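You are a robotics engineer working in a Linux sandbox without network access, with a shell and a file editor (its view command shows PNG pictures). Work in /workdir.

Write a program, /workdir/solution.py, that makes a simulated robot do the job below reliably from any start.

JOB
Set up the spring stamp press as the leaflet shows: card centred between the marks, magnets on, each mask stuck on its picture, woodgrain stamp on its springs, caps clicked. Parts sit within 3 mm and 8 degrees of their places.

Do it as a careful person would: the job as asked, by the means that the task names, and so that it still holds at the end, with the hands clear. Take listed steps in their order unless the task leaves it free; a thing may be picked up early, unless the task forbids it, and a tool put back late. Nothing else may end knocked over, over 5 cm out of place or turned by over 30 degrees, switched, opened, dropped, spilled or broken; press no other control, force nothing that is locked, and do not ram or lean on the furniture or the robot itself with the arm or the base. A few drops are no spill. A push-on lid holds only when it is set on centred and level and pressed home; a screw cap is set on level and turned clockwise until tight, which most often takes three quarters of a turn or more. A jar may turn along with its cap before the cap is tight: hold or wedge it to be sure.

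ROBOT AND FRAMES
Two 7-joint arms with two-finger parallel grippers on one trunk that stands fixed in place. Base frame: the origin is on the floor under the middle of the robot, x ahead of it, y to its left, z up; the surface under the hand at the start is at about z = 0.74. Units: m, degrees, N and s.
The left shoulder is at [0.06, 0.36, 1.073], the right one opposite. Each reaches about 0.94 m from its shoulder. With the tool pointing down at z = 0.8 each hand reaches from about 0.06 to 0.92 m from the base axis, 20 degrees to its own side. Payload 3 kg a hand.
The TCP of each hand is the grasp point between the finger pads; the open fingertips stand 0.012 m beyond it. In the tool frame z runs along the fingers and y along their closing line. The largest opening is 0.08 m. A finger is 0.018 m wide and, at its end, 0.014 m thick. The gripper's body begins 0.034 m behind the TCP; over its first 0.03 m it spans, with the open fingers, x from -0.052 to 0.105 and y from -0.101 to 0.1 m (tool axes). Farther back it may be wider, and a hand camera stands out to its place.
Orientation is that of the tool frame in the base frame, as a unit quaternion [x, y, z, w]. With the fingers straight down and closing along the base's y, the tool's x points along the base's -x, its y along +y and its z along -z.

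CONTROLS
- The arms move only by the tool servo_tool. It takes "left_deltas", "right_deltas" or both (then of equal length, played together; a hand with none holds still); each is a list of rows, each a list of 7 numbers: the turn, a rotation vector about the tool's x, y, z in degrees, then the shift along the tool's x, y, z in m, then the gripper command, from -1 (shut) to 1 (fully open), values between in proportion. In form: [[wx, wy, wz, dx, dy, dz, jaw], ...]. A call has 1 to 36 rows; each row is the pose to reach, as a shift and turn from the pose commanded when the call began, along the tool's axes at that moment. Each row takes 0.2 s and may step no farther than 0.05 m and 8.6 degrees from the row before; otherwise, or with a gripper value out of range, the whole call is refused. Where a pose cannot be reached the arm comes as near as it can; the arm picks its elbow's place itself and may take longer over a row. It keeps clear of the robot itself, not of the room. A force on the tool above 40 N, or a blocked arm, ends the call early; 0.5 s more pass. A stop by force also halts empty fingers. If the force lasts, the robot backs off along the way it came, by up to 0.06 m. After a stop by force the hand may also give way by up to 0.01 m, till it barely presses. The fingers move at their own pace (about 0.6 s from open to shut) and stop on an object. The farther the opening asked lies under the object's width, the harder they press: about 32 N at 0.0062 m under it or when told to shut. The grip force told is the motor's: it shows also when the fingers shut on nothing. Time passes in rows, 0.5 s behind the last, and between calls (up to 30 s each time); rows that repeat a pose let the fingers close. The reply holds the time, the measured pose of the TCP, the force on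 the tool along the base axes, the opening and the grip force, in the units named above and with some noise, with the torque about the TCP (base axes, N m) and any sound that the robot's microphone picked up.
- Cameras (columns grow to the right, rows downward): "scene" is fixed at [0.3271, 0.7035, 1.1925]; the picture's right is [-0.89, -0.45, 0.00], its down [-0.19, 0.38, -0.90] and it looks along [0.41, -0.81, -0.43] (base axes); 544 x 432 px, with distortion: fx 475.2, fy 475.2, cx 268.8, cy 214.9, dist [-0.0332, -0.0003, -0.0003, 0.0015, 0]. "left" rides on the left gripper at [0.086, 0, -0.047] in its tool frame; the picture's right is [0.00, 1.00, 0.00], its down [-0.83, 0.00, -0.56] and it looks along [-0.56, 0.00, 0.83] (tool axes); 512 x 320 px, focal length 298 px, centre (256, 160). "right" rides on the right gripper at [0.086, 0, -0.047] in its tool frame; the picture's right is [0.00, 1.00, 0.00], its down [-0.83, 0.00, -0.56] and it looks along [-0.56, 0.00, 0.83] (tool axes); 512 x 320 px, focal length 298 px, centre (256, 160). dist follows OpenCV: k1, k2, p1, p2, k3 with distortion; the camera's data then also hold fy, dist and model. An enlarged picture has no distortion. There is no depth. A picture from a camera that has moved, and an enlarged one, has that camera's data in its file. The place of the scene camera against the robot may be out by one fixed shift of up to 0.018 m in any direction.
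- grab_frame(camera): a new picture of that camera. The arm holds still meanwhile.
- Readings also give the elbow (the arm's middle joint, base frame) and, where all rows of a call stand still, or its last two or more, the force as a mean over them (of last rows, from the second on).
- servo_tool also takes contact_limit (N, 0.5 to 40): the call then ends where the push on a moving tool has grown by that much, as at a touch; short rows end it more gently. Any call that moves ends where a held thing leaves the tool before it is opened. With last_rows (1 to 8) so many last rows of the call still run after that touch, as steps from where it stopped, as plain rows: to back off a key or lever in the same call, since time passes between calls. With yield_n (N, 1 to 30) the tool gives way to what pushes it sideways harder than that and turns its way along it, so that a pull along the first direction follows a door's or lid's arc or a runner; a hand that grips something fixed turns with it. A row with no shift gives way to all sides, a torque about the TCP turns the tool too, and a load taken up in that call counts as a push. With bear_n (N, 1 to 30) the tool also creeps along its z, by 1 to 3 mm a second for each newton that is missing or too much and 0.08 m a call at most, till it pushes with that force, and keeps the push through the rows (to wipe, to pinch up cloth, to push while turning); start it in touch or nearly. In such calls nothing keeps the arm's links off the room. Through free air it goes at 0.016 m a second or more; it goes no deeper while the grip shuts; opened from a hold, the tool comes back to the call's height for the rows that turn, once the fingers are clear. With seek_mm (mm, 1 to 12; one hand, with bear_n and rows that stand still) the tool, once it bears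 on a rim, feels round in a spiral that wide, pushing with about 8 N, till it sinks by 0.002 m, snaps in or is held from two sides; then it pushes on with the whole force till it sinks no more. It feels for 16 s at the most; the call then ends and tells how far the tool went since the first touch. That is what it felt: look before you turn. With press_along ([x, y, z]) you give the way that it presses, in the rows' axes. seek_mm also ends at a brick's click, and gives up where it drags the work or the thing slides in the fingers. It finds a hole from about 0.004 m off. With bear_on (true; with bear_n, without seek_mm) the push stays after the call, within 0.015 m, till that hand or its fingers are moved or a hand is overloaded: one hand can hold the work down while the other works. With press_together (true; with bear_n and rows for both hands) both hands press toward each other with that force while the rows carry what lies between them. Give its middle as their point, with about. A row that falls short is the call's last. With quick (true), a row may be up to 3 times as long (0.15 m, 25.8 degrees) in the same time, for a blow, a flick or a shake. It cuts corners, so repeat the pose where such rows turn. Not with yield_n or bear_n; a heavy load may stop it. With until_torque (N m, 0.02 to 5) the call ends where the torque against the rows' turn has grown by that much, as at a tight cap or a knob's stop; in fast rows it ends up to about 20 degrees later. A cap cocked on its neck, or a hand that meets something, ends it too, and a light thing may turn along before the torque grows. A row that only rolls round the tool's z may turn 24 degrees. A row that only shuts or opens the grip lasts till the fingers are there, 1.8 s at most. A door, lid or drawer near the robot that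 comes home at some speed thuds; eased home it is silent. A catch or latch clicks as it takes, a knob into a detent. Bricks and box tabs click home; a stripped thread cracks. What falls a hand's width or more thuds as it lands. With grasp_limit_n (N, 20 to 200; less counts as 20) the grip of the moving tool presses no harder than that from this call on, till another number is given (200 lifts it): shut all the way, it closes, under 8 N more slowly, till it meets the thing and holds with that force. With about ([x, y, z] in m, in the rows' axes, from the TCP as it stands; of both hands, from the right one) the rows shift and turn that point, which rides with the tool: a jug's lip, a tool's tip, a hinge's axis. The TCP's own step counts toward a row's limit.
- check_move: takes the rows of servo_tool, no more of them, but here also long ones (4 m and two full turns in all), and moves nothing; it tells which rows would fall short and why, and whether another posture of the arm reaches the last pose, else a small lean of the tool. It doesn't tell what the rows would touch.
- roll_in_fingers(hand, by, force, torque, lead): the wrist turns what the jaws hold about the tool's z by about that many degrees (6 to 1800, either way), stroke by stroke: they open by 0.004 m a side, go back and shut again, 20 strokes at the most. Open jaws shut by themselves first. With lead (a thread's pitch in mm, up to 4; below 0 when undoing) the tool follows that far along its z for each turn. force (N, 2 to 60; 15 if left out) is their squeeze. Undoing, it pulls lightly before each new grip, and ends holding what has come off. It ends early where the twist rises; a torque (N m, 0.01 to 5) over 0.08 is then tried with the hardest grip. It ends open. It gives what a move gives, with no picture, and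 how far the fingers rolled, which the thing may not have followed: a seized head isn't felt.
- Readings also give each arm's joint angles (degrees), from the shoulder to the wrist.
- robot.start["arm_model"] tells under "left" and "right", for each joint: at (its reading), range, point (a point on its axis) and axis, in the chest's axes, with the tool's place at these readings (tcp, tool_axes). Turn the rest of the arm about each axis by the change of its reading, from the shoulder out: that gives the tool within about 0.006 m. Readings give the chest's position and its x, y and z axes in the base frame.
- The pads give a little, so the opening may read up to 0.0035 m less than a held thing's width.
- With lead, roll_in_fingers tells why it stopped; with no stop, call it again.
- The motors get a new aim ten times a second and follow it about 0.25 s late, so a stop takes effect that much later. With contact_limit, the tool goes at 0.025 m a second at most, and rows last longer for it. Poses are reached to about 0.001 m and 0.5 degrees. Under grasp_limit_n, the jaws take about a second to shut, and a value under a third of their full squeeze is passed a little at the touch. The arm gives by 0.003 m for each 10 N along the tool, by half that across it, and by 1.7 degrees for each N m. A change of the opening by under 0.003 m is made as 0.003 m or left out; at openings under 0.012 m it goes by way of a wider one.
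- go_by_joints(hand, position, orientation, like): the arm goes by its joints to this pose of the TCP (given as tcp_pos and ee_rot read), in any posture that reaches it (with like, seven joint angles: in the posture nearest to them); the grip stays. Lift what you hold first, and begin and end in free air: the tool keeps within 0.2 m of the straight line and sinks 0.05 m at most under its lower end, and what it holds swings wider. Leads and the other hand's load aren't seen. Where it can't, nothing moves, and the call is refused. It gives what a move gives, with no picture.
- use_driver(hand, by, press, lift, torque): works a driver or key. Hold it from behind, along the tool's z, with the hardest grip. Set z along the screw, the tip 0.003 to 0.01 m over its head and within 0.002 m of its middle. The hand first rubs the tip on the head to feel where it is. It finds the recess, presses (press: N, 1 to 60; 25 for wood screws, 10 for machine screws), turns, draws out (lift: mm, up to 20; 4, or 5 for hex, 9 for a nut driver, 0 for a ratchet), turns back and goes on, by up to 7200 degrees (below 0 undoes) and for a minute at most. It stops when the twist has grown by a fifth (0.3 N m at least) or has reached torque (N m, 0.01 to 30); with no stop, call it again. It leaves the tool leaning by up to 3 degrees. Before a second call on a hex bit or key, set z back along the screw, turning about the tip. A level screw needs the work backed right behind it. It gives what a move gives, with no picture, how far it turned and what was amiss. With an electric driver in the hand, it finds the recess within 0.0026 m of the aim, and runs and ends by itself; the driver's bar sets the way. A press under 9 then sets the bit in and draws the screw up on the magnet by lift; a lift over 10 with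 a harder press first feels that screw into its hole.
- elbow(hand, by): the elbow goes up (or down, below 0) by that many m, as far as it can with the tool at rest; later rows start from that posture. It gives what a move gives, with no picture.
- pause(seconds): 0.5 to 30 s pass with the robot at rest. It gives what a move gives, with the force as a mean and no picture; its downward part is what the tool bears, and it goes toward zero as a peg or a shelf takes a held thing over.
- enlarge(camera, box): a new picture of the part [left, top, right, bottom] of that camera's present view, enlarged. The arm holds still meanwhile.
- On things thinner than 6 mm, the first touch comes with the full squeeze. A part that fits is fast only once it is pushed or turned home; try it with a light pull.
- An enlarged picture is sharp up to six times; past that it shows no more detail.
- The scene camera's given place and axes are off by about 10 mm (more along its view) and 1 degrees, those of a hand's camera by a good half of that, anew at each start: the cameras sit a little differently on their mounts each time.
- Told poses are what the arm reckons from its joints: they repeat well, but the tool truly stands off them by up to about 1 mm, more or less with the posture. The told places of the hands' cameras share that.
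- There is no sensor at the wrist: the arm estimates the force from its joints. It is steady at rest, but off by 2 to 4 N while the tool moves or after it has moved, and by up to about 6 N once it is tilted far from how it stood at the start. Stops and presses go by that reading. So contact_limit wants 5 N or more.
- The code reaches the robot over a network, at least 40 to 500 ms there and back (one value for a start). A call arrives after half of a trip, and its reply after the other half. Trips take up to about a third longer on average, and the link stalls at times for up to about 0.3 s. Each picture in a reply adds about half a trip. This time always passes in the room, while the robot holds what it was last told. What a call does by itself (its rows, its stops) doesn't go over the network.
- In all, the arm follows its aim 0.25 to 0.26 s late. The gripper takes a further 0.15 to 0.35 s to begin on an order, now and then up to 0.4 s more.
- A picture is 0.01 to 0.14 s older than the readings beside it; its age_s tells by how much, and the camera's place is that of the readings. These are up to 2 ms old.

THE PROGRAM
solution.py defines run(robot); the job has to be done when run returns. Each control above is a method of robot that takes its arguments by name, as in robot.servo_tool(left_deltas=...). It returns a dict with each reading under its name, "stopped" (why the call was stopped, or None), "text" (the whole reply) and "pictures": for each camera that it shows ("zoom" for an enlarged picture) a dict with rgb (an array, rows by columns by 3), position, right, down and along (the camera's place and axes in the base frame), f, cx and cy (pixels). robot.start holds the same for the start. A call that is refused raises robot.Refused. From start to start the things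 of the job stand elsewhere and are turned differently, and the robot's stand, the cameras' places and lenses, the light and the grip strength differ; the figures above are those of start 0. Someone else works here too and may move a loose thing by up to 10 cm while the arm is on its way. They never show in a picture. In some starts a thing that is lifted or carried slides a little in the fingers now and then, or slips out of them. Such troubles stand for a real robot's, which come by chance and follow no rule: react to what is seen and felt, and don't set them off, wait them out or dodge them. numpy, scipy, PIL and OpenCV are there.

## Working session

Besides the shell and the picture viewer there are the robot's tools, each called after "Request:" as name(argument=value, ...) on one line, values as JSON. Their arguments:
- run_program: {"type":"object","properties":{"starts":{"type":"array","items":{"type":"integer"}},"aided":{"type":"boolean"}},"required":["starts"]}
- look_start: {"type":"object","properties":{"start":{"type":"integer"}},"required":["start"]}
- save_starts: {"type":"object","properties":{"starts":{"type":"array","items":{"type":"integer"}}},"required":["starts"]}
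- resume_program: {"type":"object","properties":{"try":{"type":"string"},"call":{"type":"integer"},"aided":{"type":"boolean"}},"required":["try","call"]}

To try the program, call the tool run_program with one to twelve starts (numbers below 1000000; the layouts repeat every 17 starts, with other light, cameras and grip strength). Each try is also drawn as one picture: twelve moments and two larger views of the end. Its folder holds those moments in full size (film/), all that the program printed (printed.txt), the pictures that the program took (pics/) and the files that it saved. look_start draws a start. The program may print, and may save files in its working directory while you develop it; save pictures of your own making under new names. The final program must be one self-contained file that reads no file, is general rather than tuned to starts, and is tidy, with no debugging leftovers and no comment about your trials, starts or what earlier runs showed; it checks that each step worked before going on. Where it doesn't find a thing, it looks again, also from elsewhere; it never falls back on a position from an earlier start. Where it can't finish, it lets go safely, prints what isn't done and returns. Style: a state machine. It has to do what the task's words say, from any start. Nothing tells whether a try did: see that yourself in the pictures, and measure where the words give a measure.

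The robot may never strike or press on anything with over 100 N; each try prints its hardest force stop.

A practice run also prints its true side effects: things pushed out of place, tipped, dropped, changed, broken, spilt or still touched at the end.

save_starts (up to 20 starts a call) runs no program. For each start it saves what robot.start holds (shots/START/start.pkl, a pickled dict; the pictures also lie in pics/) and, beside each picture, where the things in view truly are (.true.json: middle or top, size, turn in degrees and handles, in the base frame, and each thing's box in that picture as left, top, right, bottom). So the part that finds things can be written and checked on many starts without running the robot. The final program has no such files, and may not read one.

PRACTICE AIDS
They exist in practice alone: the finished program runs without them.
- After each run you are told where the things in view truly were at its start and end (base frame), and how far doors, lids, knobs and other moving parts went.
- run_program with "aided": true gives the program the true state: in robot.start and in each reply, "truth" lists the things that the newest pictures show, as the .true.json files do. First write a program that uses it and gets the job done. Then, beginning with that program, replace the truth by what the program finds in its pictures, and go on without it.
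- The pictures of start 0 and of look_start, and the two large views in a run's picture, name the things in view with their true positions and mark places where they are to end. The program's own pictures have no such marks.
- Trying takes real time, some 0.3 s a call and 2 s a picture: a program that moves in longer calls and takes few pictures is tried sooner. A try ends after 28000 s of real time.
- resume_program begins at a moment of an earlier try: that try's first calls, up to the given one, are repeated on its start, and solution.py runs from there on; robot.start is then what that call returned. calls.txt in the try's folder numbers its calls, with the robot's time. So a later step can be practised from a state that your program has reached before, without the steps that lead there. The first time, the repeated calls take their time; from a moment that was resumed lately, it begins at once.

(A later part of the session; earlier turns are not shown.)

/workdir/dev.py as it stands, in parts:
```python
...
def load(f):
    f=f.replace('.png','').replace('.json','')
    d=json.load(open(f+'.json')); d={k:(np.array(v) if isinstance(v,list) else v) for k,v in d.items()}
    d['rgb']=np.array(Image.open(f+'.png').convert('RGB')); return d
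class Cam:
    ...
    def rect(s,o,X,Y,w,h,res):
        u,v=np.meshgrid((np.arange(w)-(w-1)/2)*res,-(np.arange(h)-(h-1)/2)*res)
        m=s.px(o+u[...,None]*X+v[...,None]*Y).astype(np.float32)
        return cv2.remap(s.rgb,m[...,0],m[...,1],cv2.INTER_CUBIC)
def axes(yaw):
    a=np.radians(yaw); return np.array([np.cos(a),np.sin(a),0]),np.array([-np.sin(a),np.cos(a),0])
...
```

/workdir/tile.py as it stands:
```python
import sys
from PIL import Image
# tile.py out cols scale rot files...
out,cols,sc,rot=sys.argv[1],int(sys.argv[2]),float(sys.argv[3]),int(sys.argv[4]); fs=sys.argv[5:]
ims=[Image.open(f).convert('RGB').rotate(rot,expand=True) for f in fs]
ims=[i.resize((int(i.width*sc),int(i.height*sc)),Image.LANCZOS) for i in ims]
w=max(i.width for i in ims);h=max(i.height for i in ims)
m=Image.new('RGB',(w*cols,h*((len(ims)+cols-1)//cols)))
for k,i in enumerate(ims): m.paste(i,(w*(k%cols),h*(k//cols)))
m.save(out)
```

```bash
cd /workdir; cat > tru.py <<'E'
import json,glob
def truth(s):
    seen={}
    for f in glob.glob(f'shots/{s}/pics/*.true.json'):
        d=json.load(open(f))
        for t in (d if isinstance(d,list) else d['things']): seen[(t['name'],tuple(t.get('centre',[])))]=t
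    return [t for k,t in sorted(seen.items())]
E
python3 - <<'E'
from tru import *
for s in range(17):
    print(s,[(t['name'][:9],t['centre'],t['yaw'],t['tilt']) for t in truth(s) if any(w in t['name'] for w in ('stamp bar','stamp press','card pan'))])
    print('    ',[(t['name'][:6],t['centre'][:2],t['tilt']) for t in truth(s) if any(w in t['name'] for w in ('coil','magnet','cap'))])
    print('    ',[(t['name'][5:10],t['centre'],t['yaw'],t['tilt']) for t in truth(s) if any(w in t['name'] for w in (' mask',))])
E
P=runs/004_start6/pics; python3 tile.py v/a.png 4 0.75 0 $P/00[2-9]_zoom.png $P/01*_zoom.png
```

```text
0 [('spring st', [0.661, 0.039, 0.773], -93.0, 0), ('stamped c', [0.648, 0.239, 0.764], -120.0, 0), ('woodgrain', [0.739, -0.128, 0.776], -84.0, 0)]
     [('coil s', [0.726, -0.242], 0), ('coil s', [0.746, -0.293], 0), ('red kn', [0.624, -0.283], 0), ('red kn', [0.644, -0.333], 0), ('yellow', [0.675, -0.262], 0), ('yellow', [0.695, -0.313], 0)]
     [('beech', [0.842, 0.243, 0.756], -72.0, 0), ('birch', [0.841, 0.291, 0.756], -57.0, 0), ('large', [0.786, 0.263, 0.756], -97.0, 0), ('maple', [0.852, 0.18, 0.755], -123.0, 0), ('small', [0.793, 0.204, 0.756], -72.0, 0)]
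1 [('spring st', [0.607, -0.008, 0.773], -89.0, 0), ('stamped c', [0.517, 0.159, 0.764], -88.0, 0), ('woodgrain', [0.669, -0.18, 0.776], -101.0, 0)]
     [('coil s', [0.692, -0.386], 0), ('coil s', [0.702, -0.333], 0), ('red kn', [0.584, -0.365], 0), ('red kn', [0.6, -0.295], 0), ('yellow', [0.638, -0.375], 0), ('yellow', [0.648, -0.322], 0)]
     [('beech', [0.72, 0.2, 0.756], -81.0, 0), ('birch', [0.727, 0.248, 0.756], -66.0, 0), ('large', [0.668, 0.229, 0.756], -106.0, 0), ('maple', [0.722, 0.152, 0.756], -111.0, 0), ('small', [0.666, 0.169, 0.756], -81.0, 0)]
2 [('spring st', [0.705, -0.005, 0.773], -92.0, 0), ('stamped c', [0.591, 0.162, 0.764], -98.0, 0), ('woodgrain', [0.548, -0.281, 0.759], 4.0, 0)]
     [('coil s', [0.817, -0.294], 0), ('coil s', [0.837, -0.35], 0), ('red kn', [0.708, -0.31], 0), ('red kn', [0.716, -0.364], 0), ('yellow', [0.744, -0.304], 0), ('yellow', [0.771, -0.355], 0)]
     [('beech', [0.821, 0.198, 0.756], -76.0, 0), ('birch', [0.823, 0.246, 0.756], -61.0, 0), ('large', [0.767, 0.222, 0.756], -101.0, 0), ('maple', [0.826, 0.15, 0.756], -106.0, 0), ('small', [0.769, 0.162, 0.756], -76.0, 0)]
3 [('spring st', [0.66, 0.022, 0.773], -96.0, 0), ('stamped c', [0.583, 0.214, 0.764], -67.0, 0), ('woodgrain', [0.697, -0.134, 0.776], -91.0, 0)]
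     [('coil s', [0.782, -0.327], 0), ('coil s', [0.793, -0.284], 0), ('red kn', [0.69, -0.267], 0), ('red kn', [0.719, -0.221], 0), ('yellow', [0.717, -0.295], 0), ('yellow', [0.765, -0.252], 0)]
     [('beech', [0.824, 0.228, 0.756], -85.0, 0), ('birch', [0.834, 0.275, 0.756], -70.0, 0), ('large', [0.774, 0.26, 0.756], -110.0, 0), ('maple', [0.823, 0.18, 0.756], -115.0, 0), ('small', [0.768, 0.2, 0.756], -85.0, 0)]
4 [('spring st', [0.611, -0.074, 0.773], -86.0, 0), ('stamped c', [0.442, 0.114, 0.764], -97.0, 0), ('woodgrain', [0.548, -0.239, 0.776], -89.0, 0)]
     [('coil s', [0.738, -0.338], 0), ('coil s', [0.759, -0.388], 0), ('red kn', [0.636, -0.38], 0), ('red kn', [0.657, -0.43], 0), ('yellow', [0.687, -0.359], 0), ('yellow', [0.708, -0.409], 0)]
     [(' mask', [0.705, 0.154, 0.743], -96.0, 0), ('beech', [0.725, 0.156, 0.756], -86.0, 0), ('birch', [0.736, 0.203, 0.756], -71.0, 0), ('large', [0.667, 0.196, 0.755], 80.0, 0), ('maple', [0.722, 0.108, 0.756], -116.0, 0), ('small', [0.671, 0.111, 0.755], 97.0, 0)]
5 [('spring st', [0.666, 0.047, 0.773], -88.0, 0), ('stamped c', [0.62, 0.276, 0.764], -84.0, 0), ('woodgrain', [0.692, -0.121, 0.776], -82.0, 0)]
     [('coil s', [0.7, -0.331], 0), ('coil s', [0.728, -0.284], 0), ('red kn', [0.606, -0.274], 0), ('red kn', [0.634, -0.227], 0), ('yellow', [0.648, -0.317], 0), ('yellow', [0.681, -0.256], 0)]
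     [('beech', [0.794, 0.257, 0.756], -70.0, 0), ('birch', [0.792, 0.305, 0.756], -55.0, 0), ('large', [0.738, 0.276, 0.756], -95.0, 0), ('maple', [0.804, 0.21, 0.756], -100.0, 0), ('small', [0.746, 0.216, 0.756], -70.0, 0)]
6 [('spring st', [0.566, -0.064, 0.773], -84.0, 0), ('stamped c', [0.522, 0.169, 0.764], -94.0, 0), ('woodgrain', [0.448, -0.3, 0.762], 7.0, 9)]
     [('coil s', [0.617, -0.378], 0), ('coil s', [0.629, -0.338], 0), ('red kn', [0.506, -0.327], 0), ('red kn', [0.507, -0.381], 0), ('yellow', [0.561, -0.325], 0), ('yellow', [0.578, -0.38], 0)]
     [('beech', [0.71, 0.14, 0.756], -87.0, 0), ('birch', [0.722, 0.187, 0.756], -72.0, 0), ('large', [0.661, 0.174, 0.756], -112.0, 0), ('maple', [0.706, 0.092, 0.756], -117.0, 0), ('small', [0.657, 0.1, 0.755], 130.0, 0)]
7 [('spring st', [0.662, 0.02, 0.773], -93.0, 0), ('stamped c', [0.535, 0.229, 0.764], -69.0, 0), ('woodgrain', [0.688, -0.141, 0.776], -93.0, 0)]
     [('coil s', [0.681, -0.237], 0), ('coil s', [0.692, -0.29], 0), ('red kn', [0.573, -0.26], 0), ('red kn', [0.585, -0.313], 0), ('yellow', [0.627, -0.248], 0), ('yellow', [0.628, -0.32], 0)]
     [('beech', [0.789, 0.224, 0.756], -98.0, 0), ('birch', [0.809, 0.268, 0.756], -83.0, 0), ('large', [0.748, 0.266, 0.756], -123.0, 0), ('maple', [0.776, 0.177, 0.756], -128.0, 0), ('small', [0.728, 0.21, 0.756], -98.0, 0)]
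8 [('spring st', [0.753, 0.024, 0.773], -91.0, 0), ('stamped c', [0.668, 0.23, 0.764], -98.0, 0), ('woodgrain', [0.738, -0.132, 0.776], -83.0, 0)]
     [('coil s', [0.808, -0.251], 0), ('coil s', [0.841, -0.311], 0), ('red kn', [0.708, -0.297], 0), ('red kn', [0.73, -0.346], 0), ('yellow', [0.758, -0.274], 0), ('yellow', [0.78, -0.323], 0)]
     [('beech', [0.83, 0.25, 0.756], -86.0, 0), ('birch', [0.842, 0.313, 0.755], -99.0, 0), ('large', [0.781, 0.284, 0.756], -111.0, 0), ('maple', [0.827, 0.202, 0.756], -116.0, 0), ('small', [0.773, 0.224, 0.756], -86.0, 0)]
9 [('spring st', [0.716, -0.116, 0.773], -89.0, 0), ('woodgrain', [0.841, -0.337, 0.76], -19.0, 3)]
     [('coil s', [0.7, -0.453], 0), ('coil s', [0.712, -0.4], 0), ('red kn', [0.593, -0.43], 0), ('red kn', [0.605, -0.363], 0), ('yellow', [0.644, -0.371], 0), ('yellow', [0.647, -0.442], 0)]
     [('beech', [0.831, 0.106, 0.756], -84.0, 0), ('birch', [0.846, 0.166, 0.755], 11.0, 0), ('large', [0.781, 0.138, 0.756], -109.0, 0), ('maple', [0.83, 0.058, 0.756], -114.0, 0), ('small', [0.775, 0.078, 0.756], -84.0, 0)]
10 [('spring st', [0.665, 0.039, 0.773], -89.0, 0), ('stamped c', [0.656, 0.213, 0.764], -105.0, 0), ('woodgrain', [0.718, -0.165, 0.766], 88.0, 20)]
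     [('coil s', [0.803, -0.24], 0), ('coil s', [0.832, -0.285], 0), ('red kn', [0.71, -0.297], 0), ('red kn', [0.738, -0.343], 0), ('yellow', [0.756, -0.269], 0), ('yellow', [0.785, -0.314], 0)]
     [('beech', [0.822, 0.255, 0.756], -79.0, 0), ('birch', [0.846, 0.318, 0.755], -145.0, 0), ('large', [0.77, 0.282, 0.756], -104.0, 0), ('maple', [0.825, 0.207, 0.756], -109.0, 0), ('small', [0.769, 0.222, 0.756], -79.0, 0)]
11 [('spring st', [0.685, -0.055, 0.773], -89.0, 0), ('stamped c', [0.562, 0.102, 0.764], -90.0, 0), ('woodgrain', [0.707, -0.207, 0.776], -94.0, 0)]
     [('coil s', [0.804, -0.338], 0), ('coil s', [0.814, -0.377], 0), ('red kn', [0.67, -0.36], 0), ('red kn', [0.697, -0.315], 0), ('yellow', [0.759, -0.312], 0), ('yellow', [0.765, -0.377], 0)]
     [('beech', [0.819, 0.139, 0.756], -77.0, 0), ('birch', [0.823, 0.187, 0.756], -62.0, 0), ('large', [0.766, 0.164, 0.756], -102.0, 0), ('maple', [0.824, 0.091, 0.756], -107.0, 0), ('small', [0.767, 0.104, 0.756], -77.0, 0)]
12 [('spring st', [0.661, 0.013, 0.773], -90.0, 0), ('stamped c', [0.54, 0.236, 0.764], -104.0, 0), ('woodgrain', [0.555, -0.136, 0.776], -86.0, 0)]
     [('coil s', [0.588, -0.231], 0), ('coil s', [0.602, -0.283], 0), ('red kn', [0.481, -0.259], 0), ('red kn', [0.495, -0.311], 0), ('yellow', [0.546, -0.227], 0), ('yellow', [0.549, -0.297], 0)]
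     [('beech', [0.769, 0.256, 0.756], -84.0, 0), ('birch', [0.779, 0.303, 0.756], -69.0, 0), ('large', [0.719, 0.287, 0.756], -109.0, 0), ('maple', [0.768, 0.208, 0.756], -114.0, 0), ('small', [0.713, 0.227, 0.756], -84.0, 0)]
13 [('spring st', [0.757, 0.022, 0.773], -83.0, 0), ('stamped c', [0.609, 0.216, 0.764], -100.0, 0), ('woodgrain', [0.742, -0.147, 0.776], -91.0, 0)]
     [('coil s', [0.765, -0.25], 0), ('coil s', [0.774, -0.292], 0), ('red kn', [0.641, -0.269], 0), ('red kn', [0.657, -0.231], 0), ('yellow', [0.702, -0.294], 0), ('yellow', [0.704, -0.228], 0)]
     [('beech', [0.848, 0.236, 0.756], -71.0, 0), ('birch', [0.847, 0.285, 0.756], -56.0, 0), ('large', [0.792, 0.256, 0.756], -96.0, 0), ('maple', [0.858, 0.189, 0.756], -101.0, 0), ('small', [0.804, 0.206, 0.755], -154.0, 0)]
14 [('spring st', [0.636, -0.022, 0.773], -88.0, 0), ('stamped c', [0.507, 0.164, 0.764], -75.0, 0), ('woodgrain', [0.737, -0.351, 0.76], -1.0, 1)]
     [('coil s', [0.671, -0.312], 0), ('coil s', [0.68, -0.365], 0), ('red kn', [0.563, -0.329], 0), ('red kn', [0.571, -0.382], 0), ('yellow', [0.617, -0.32], 0), ('yellow', [0.625, -0.374], 0)]
     [('beech', [0.8, 0.187, 0.756], -88.0, 0), ('birch', [0.808, 0.253, 0.755], -47.0, 0), ('large', [0.753, 0.222, 0.756], -113.0, 0), ('maple', [0.795, 0.139, 0.756], -118.0, 0), ('small', [0.742, 0.163, 0.756], -88.0, 0)]
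15 [('spring st', [0.661, 0.035, 0.773], -85.0, 0), ('stamped c', [0.552, 0.235, 0.764], -90.0, 0), ('woodgrain', [0.662, -0.149, 0.776], -92.0, 0)]
     [('coil s', [0.682, -0.296], 0), ('coil s', [0.686, -0.243], 0), ('red kn', [0.576, -0.234], 0), ('red kn', [0.593, -0.281], 0), ('yellow', [0.618, -0.238], 0), ('yellow', [0.627, -0.292], 0)]
     [('beech', [0.782, 0.239, 0.756], -82.0, 0), ('birch', [0.789, 0.287, 0.756], -67.0, 0), ('large', [0.713, 0.255, 0.755], -41.0, 0), ('maple', [0.783, 0.191, 0.756], -112.0, 0), ('small', [0.717, 0.195, 0.755], -170.0, 0)]
16 [('spring st', [0.661, 0.043, 0.773], -92.0, 0), ('stamped c', [0.57, 0.265, 0.764], -82.0, 0), ('woodgrain', [0.622, -0.128, 0.776], -89.0, 0)]
     [('coil s', [0.732, -0.313], 0), ('coil s', [0.738, -0.255], 0), ('red kn', [0.612, -0.28], 0), ('red kn', [0.629, -0.347], 0), ('yellow', [0.669, -0.266], 0), ('yellow', [0.697, -0.32], 0)]
     [('beech', [0.77, 0.24, 0.756], -84.0, 0), ('birch', [0.78, 0.288, 0.756], -69.0, 0), ('large', [0.72, 0.272, 0.756], -109.0, 0), ('maple', [0.769, 0.192, 0.756], -114.0, 0), ('small', [0.715, 0.212, 0.756], -84.0, 0)]
```

View /workdir/v/a.png

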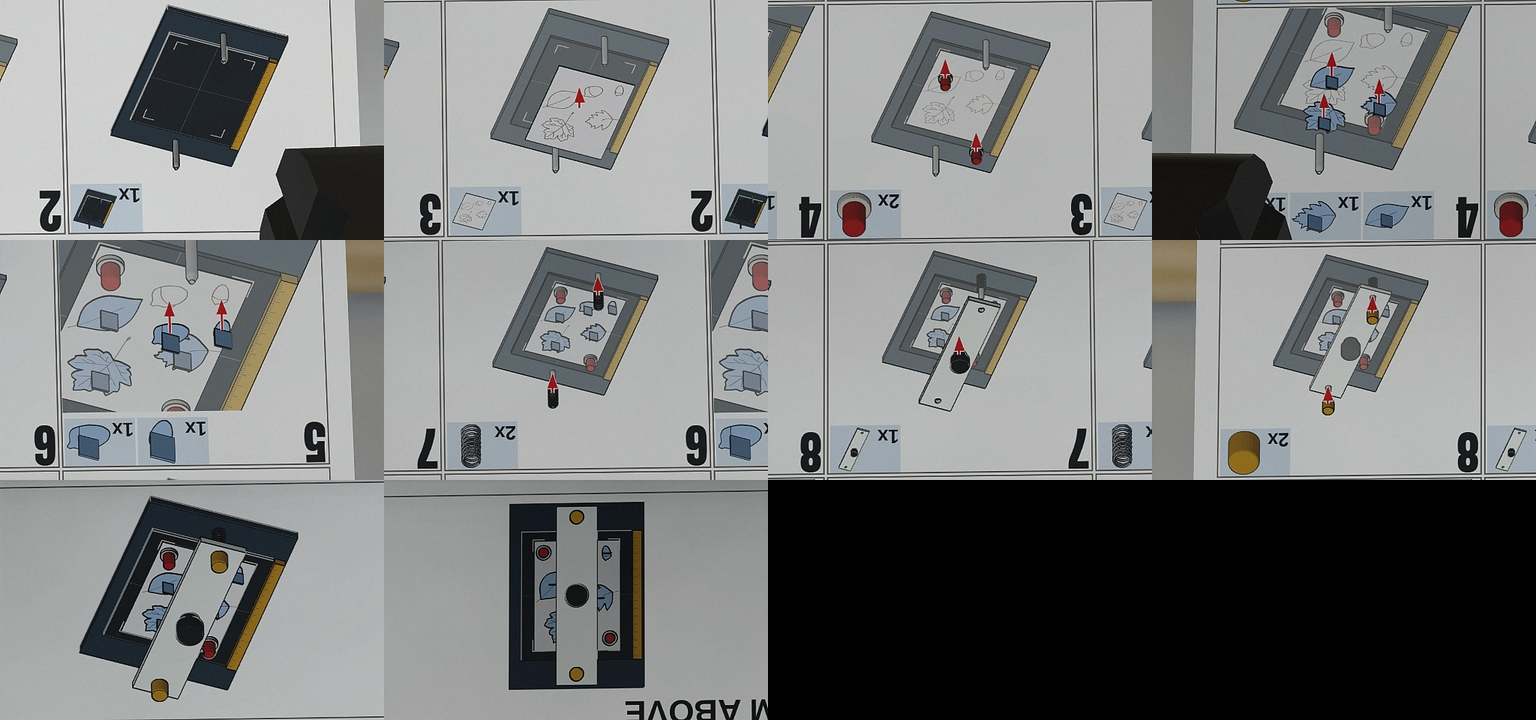

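```bash
cd /workdir; python3 tile.py v/a.png 3 1 0 shots/{0,8,9,10,13,14}/pics/000_scene.png; python3 - <<'E'
from tru import *
import pickle
for s in range(17):
    st=pickle.load(open(f'shots/{s}/start.pkl','rb'))
    print(s,st['chest position'],st['left_tcp_pos'],st['right_tcp_pos'],[(t['name'][:14],t['centre'],t['size'],t['yaw']) for t in truth(s) if not any(w in t['name'] for w in ('stamp bar','stamp press','card pan','coil','magnet','post cap','blue '))])
E
```

```text
0 [-0.0001, -0.0001, 1.0729] [0.6337, 0.2315, 1.0105] [0.5583, -0.2438, 1.0312] [('acorn cut-out', [0.705, 0.392, 0.769], [0.028, 0.003, 0.048], -90.0), ('green beech le', [0.775, 0.392, 0.787], [0.035, 0.003, 0.084], -90.0)]
1 [0.0, -0.0001, 1.073] [0.5319, 0.1915, 1.0169] [0.641, -0.26, 1.0089] [('card rest', [0.527, 0.159, 0.752], [0.062, 0.074, 0.024], -88.0), ('stamp rest', [0.669, -0.18, 0.75], [0.068, 0.224, 0.02], -101.0)]
2 [-0.0, 0.0, 1.073] [0.5854, 0.2519, 1.0894] [0.5821, -0.3548, 1.0107] [('peg board', [0.767, -0.329, 0.75], [0.104, 0.16, 0.02], -82.0), ('stamp rest', [0.71, -0.18, 0.75], [0.068, 0.224, 0.02], -90.0)]
3 [0.0, -0.0, 1.073] [0.5091, 0.2408, 1.075] [0.6292, -0.2373, 1.0032] [('peg board', [0.751, -0.274, 0.75], [0.104, 0.16, 0.02], -123.0), ('stamp rest', [0.697, -0.134, 0.75], [0.068, 0.224, 0.02], -91.0)]
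4 [-0.0001, 0.0, 1.073] [0.6411, 0.1466, 0.9933] [0.4895, -0.2353, 1.0138] [('black mask til', [0.705, 0.154, 0.743], [0.16, 0.11, 0.007], -96.0), ('green beech le', [0.675, 0.292, 0.787], [0.035, 0.003, 0.084], -90.0)]
5 [0.0002, 0.0, 1.0732] [0.5165, 0.2724, 1.0057] [0.51, -0.1879, 1.0574] [('acorn cut-out', [0.585, 0.468, 0.769], [0.028, 0.003, 0.048], -90.0), ('acorn cut-out', [0.655, 0.392, 0.769], [0.028, 0.003, 0.048], -90.0)]
6 [-0.0002, 0.0001, 1.073] [0.5969, 0.1821, 1.0699] [0.4535, -0.2409, 1.0297] [('green beech le', [0.675, 0.292, 0.787], [0.035, 0.003, 0.084], -90.0), ('stamp rest', [0.574, -0.227, 0.75], [0.068, 0.224, 0.02], -89.0)]
7 [0.0, -0.0001, 1.073] [0.616, 0.3202, 1.0713] [0.5704, -0.2292, 1.087] [('acorn cut-out', [0.655, 0.392, 0.769], [0.028, 0.003, 0.048], -90.0), ('green beech le', [0.725, 0.392, 0.787], [0.035, 0.003, 0.084], -90.0)]
8 [-0.0001, -0.0001, 1.073] [0.624, 0.2788, 0.9857] [0.6062, -0.2216, 1.0009] [('acorn cut-out', [0.705, 0.392, 0.769], [0.028, 0.003, 0.048], -90.0), ('green beech le', [0.775, 0.392, 0.787], [0.035, 0.003, 0.084], -90.0)]
9 [-0.0, -0.0001, 1.0731] [0.41, 0.5913, 1.0554] [0.5553, -0.3391, 1.0857] [('peg board', [0.652, -0.415, 0.75], [0.104, 0.16, 0.02], -102.0), ('red maple leaf', [0.615, 0.715, 0.784], [0.057, 0.003, 0.077], -90.0), ('stamp rest', [0.71, -0.28, 0.75], [0.068, 0.224, 0.02], -90.0)]
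10 [-0.0001, 0.0001, 1.0729] [0.4572, 0.2471, 1.0571] [0.543, -0.2172, 0.9914] [('peg board', [0.771, -0.291, 0.75], [0.104, 0.16, 0.02], -58.0), ('stamp rest', [0.659, -0.116, 0.75], [0.068, 0.224, 0.02], -91.0)]
11 [-0.0001, -0.0, 1.073] [0.5369, 0.1796, 1.0106] [0.4671, -0.2581, 1.0325] [('acorn cut-out', [0.635, 0.368, 0.769], [0.028, 0.003, 0.048], -90.0), ('acorn cut-out', [0.705, 0.292, 0.769], [0.028, 0.003, 0.048], -90.0)]
12 [-0.0001, -0.0002, 1.0729] [0.5483, 0.2953, 1.0252] [0.5373, -0.1836, 1.0372] [('acorn cut-out', [0.655, 0.392, 0.769], [0.028, 0.003, 0.048], -90.0), ('stamp rest', [0.555, -0.136, 0.75], [0.068, 0.224, 0.02], -86.0)]
13 [0.0001, 0.0001, 1.073] [0.4826, 0.2724, 1.0086] [0.5865, -0.2604, 1.0093] [('peg board', [0.707, -0.267, 0.75], [0.104, 0.16, 0.02], -100.0), ('stamp rest', [0.742, -0.147, 0.75], [0.068, 0.224, 0.02], -91.0)]
14 [0.0, -0.0001, 1.0729] [0.5532, 0.1386, 1.0819] [0.4756, -0.2111, 0.981] [('peg board', [0.621, -0.347, 0.75], [0.104, 0.16, 0.02], -81.0), ('stamp rest', [0.617, -0.221, 0.75], [0.068, 0.224, 0.02], -81.0)]
15 [-0.0, -0.0001, 1.073] [0.4682, 0.2241, 1.0058] [0.6178, -0.2363, 1.0486] [('peg board', [0.629, -0.265, 0.75], [0.104, 0.16, 0.02], -95.0), ('stamp rest', [0.662, -0.149, 0.75], [0.068, 0.224, 0.02], -92.0)]
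16 [0.0, 0.0, 1.0731] [0.477, 0.2168, 1.0666] [0.6193, -0.3074, 1.0817] [('peg board', [0.691, -0.294, 0.75], [0.104, 0.16, 0.02], -77.0), ('stamp rest', [0.622, -0.128, 0.75], [0.068, 0.224, 0.02], -89.0)]
```

View /workdir/v/a.png

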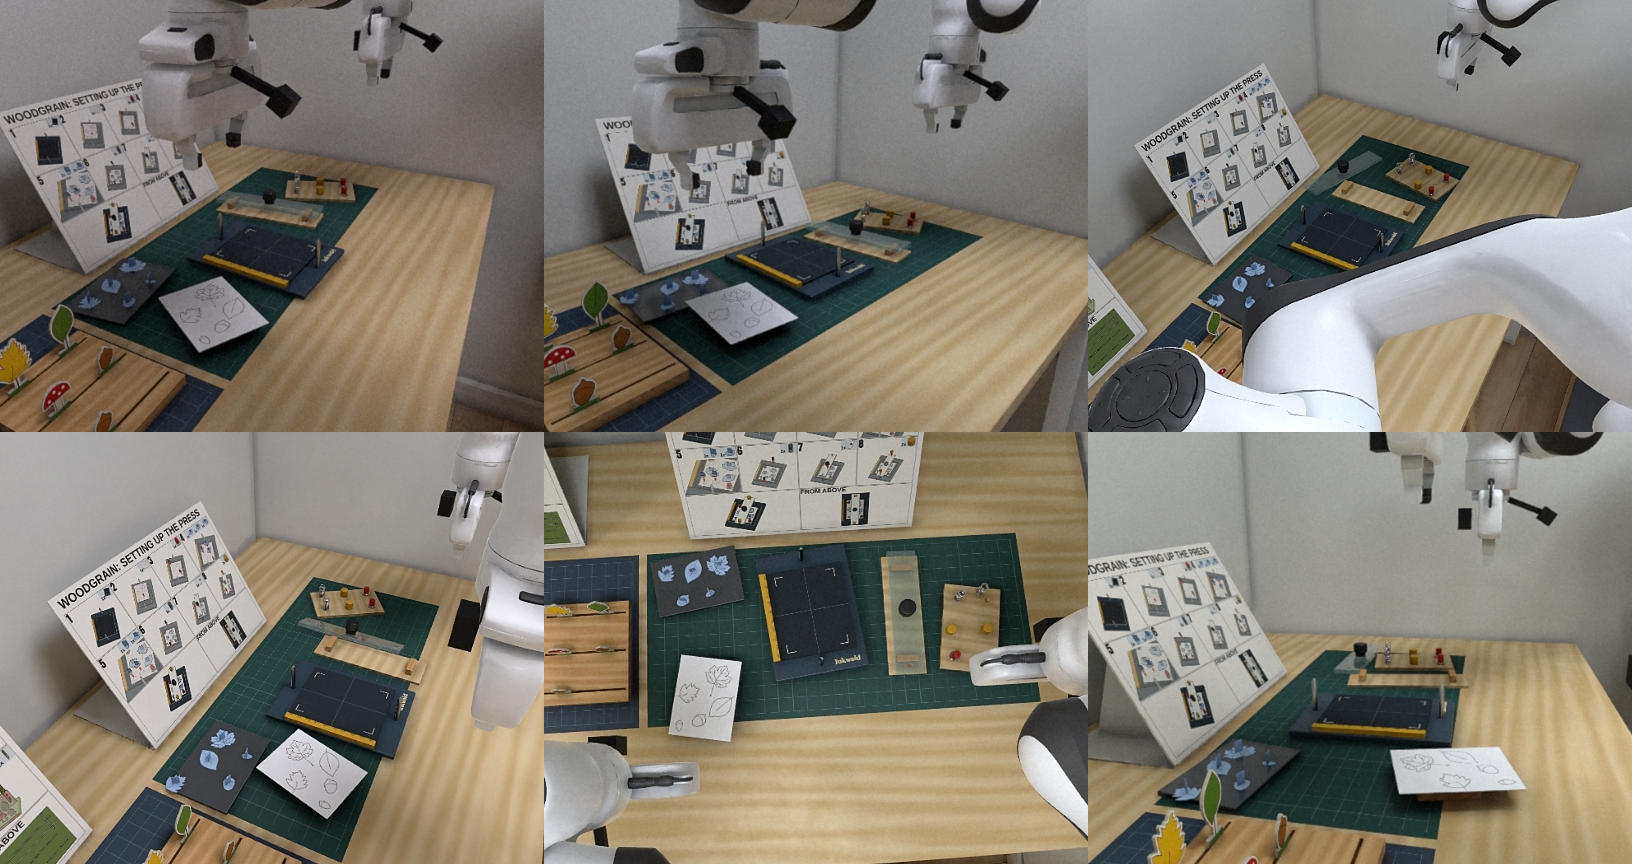

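```bash
cd /workdir; python3 tile.py v/a.png 4 0.8 0 shots/{0,1,2,3,4,5,7,8,9,10}/pics/000_right.png shots/{11,12,13,14,15,16}/pics/000_left.png
```

```text
(no output)
```

View /workdir/v/a.png

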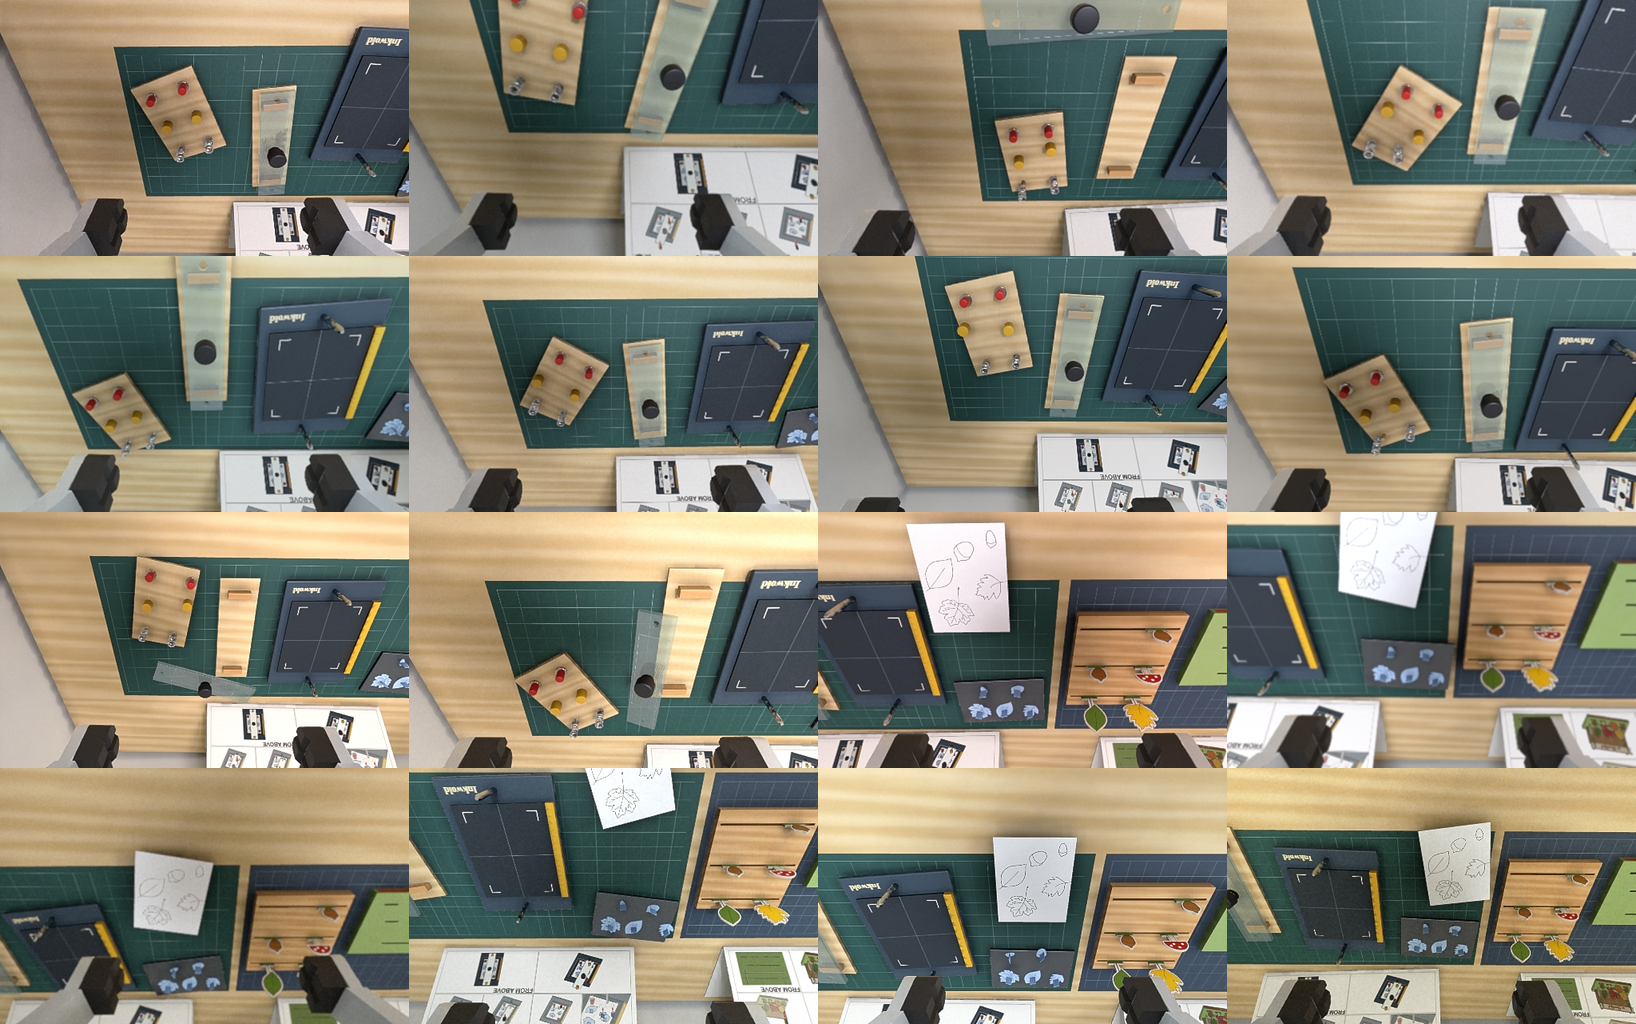

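```bash
cd /workdir; cat > m6.py <<'E'
from dev import *
P='runs/005_start6/pics/'; cal=pickle.load(open('cal6.pkl','rb'))
print(cal)
L=cal['left']; X,Y=axes(L[3]); o=L[:3]
ims=[]
for f in ('012_left','020_left','026_left','030_left','033_left','037_left'):
    c=Cam(load(P+f),L[6:]); im=c.rect(o,X,Y,500,650,.0004).copy()
    def q(x,y): return (int(round((249.5+x/.4)*16)),int(round((324.5-y/.4)*16)))
    cv2.rectangle(im,q(-83,82),q(-71,-82),(255,0,0),1,cv2.LINE_AA,4)
    ims.append(im)
Image.fromarray(np.vstack([np.hstack(ims[:3]),np.hstack(ims[3:])])).save('v/a.png')
E
python3 m6.py
```

```text
{'left': array([  0.5651,  -0.0639,   0.7555, -84.2279,   0.0551,   0.0711,   0.0025,   0.0024,  -0.0092,  -0.0042,  -0.0025,   0.0105]), 'right': array([  0.5655,  -0.0645,   0.755 , -85.0213,   0.0552,   0.0713,  -0.0028,   0.0028,   0.0074,   0.0042,  -0.0102,   0.0074])}
```

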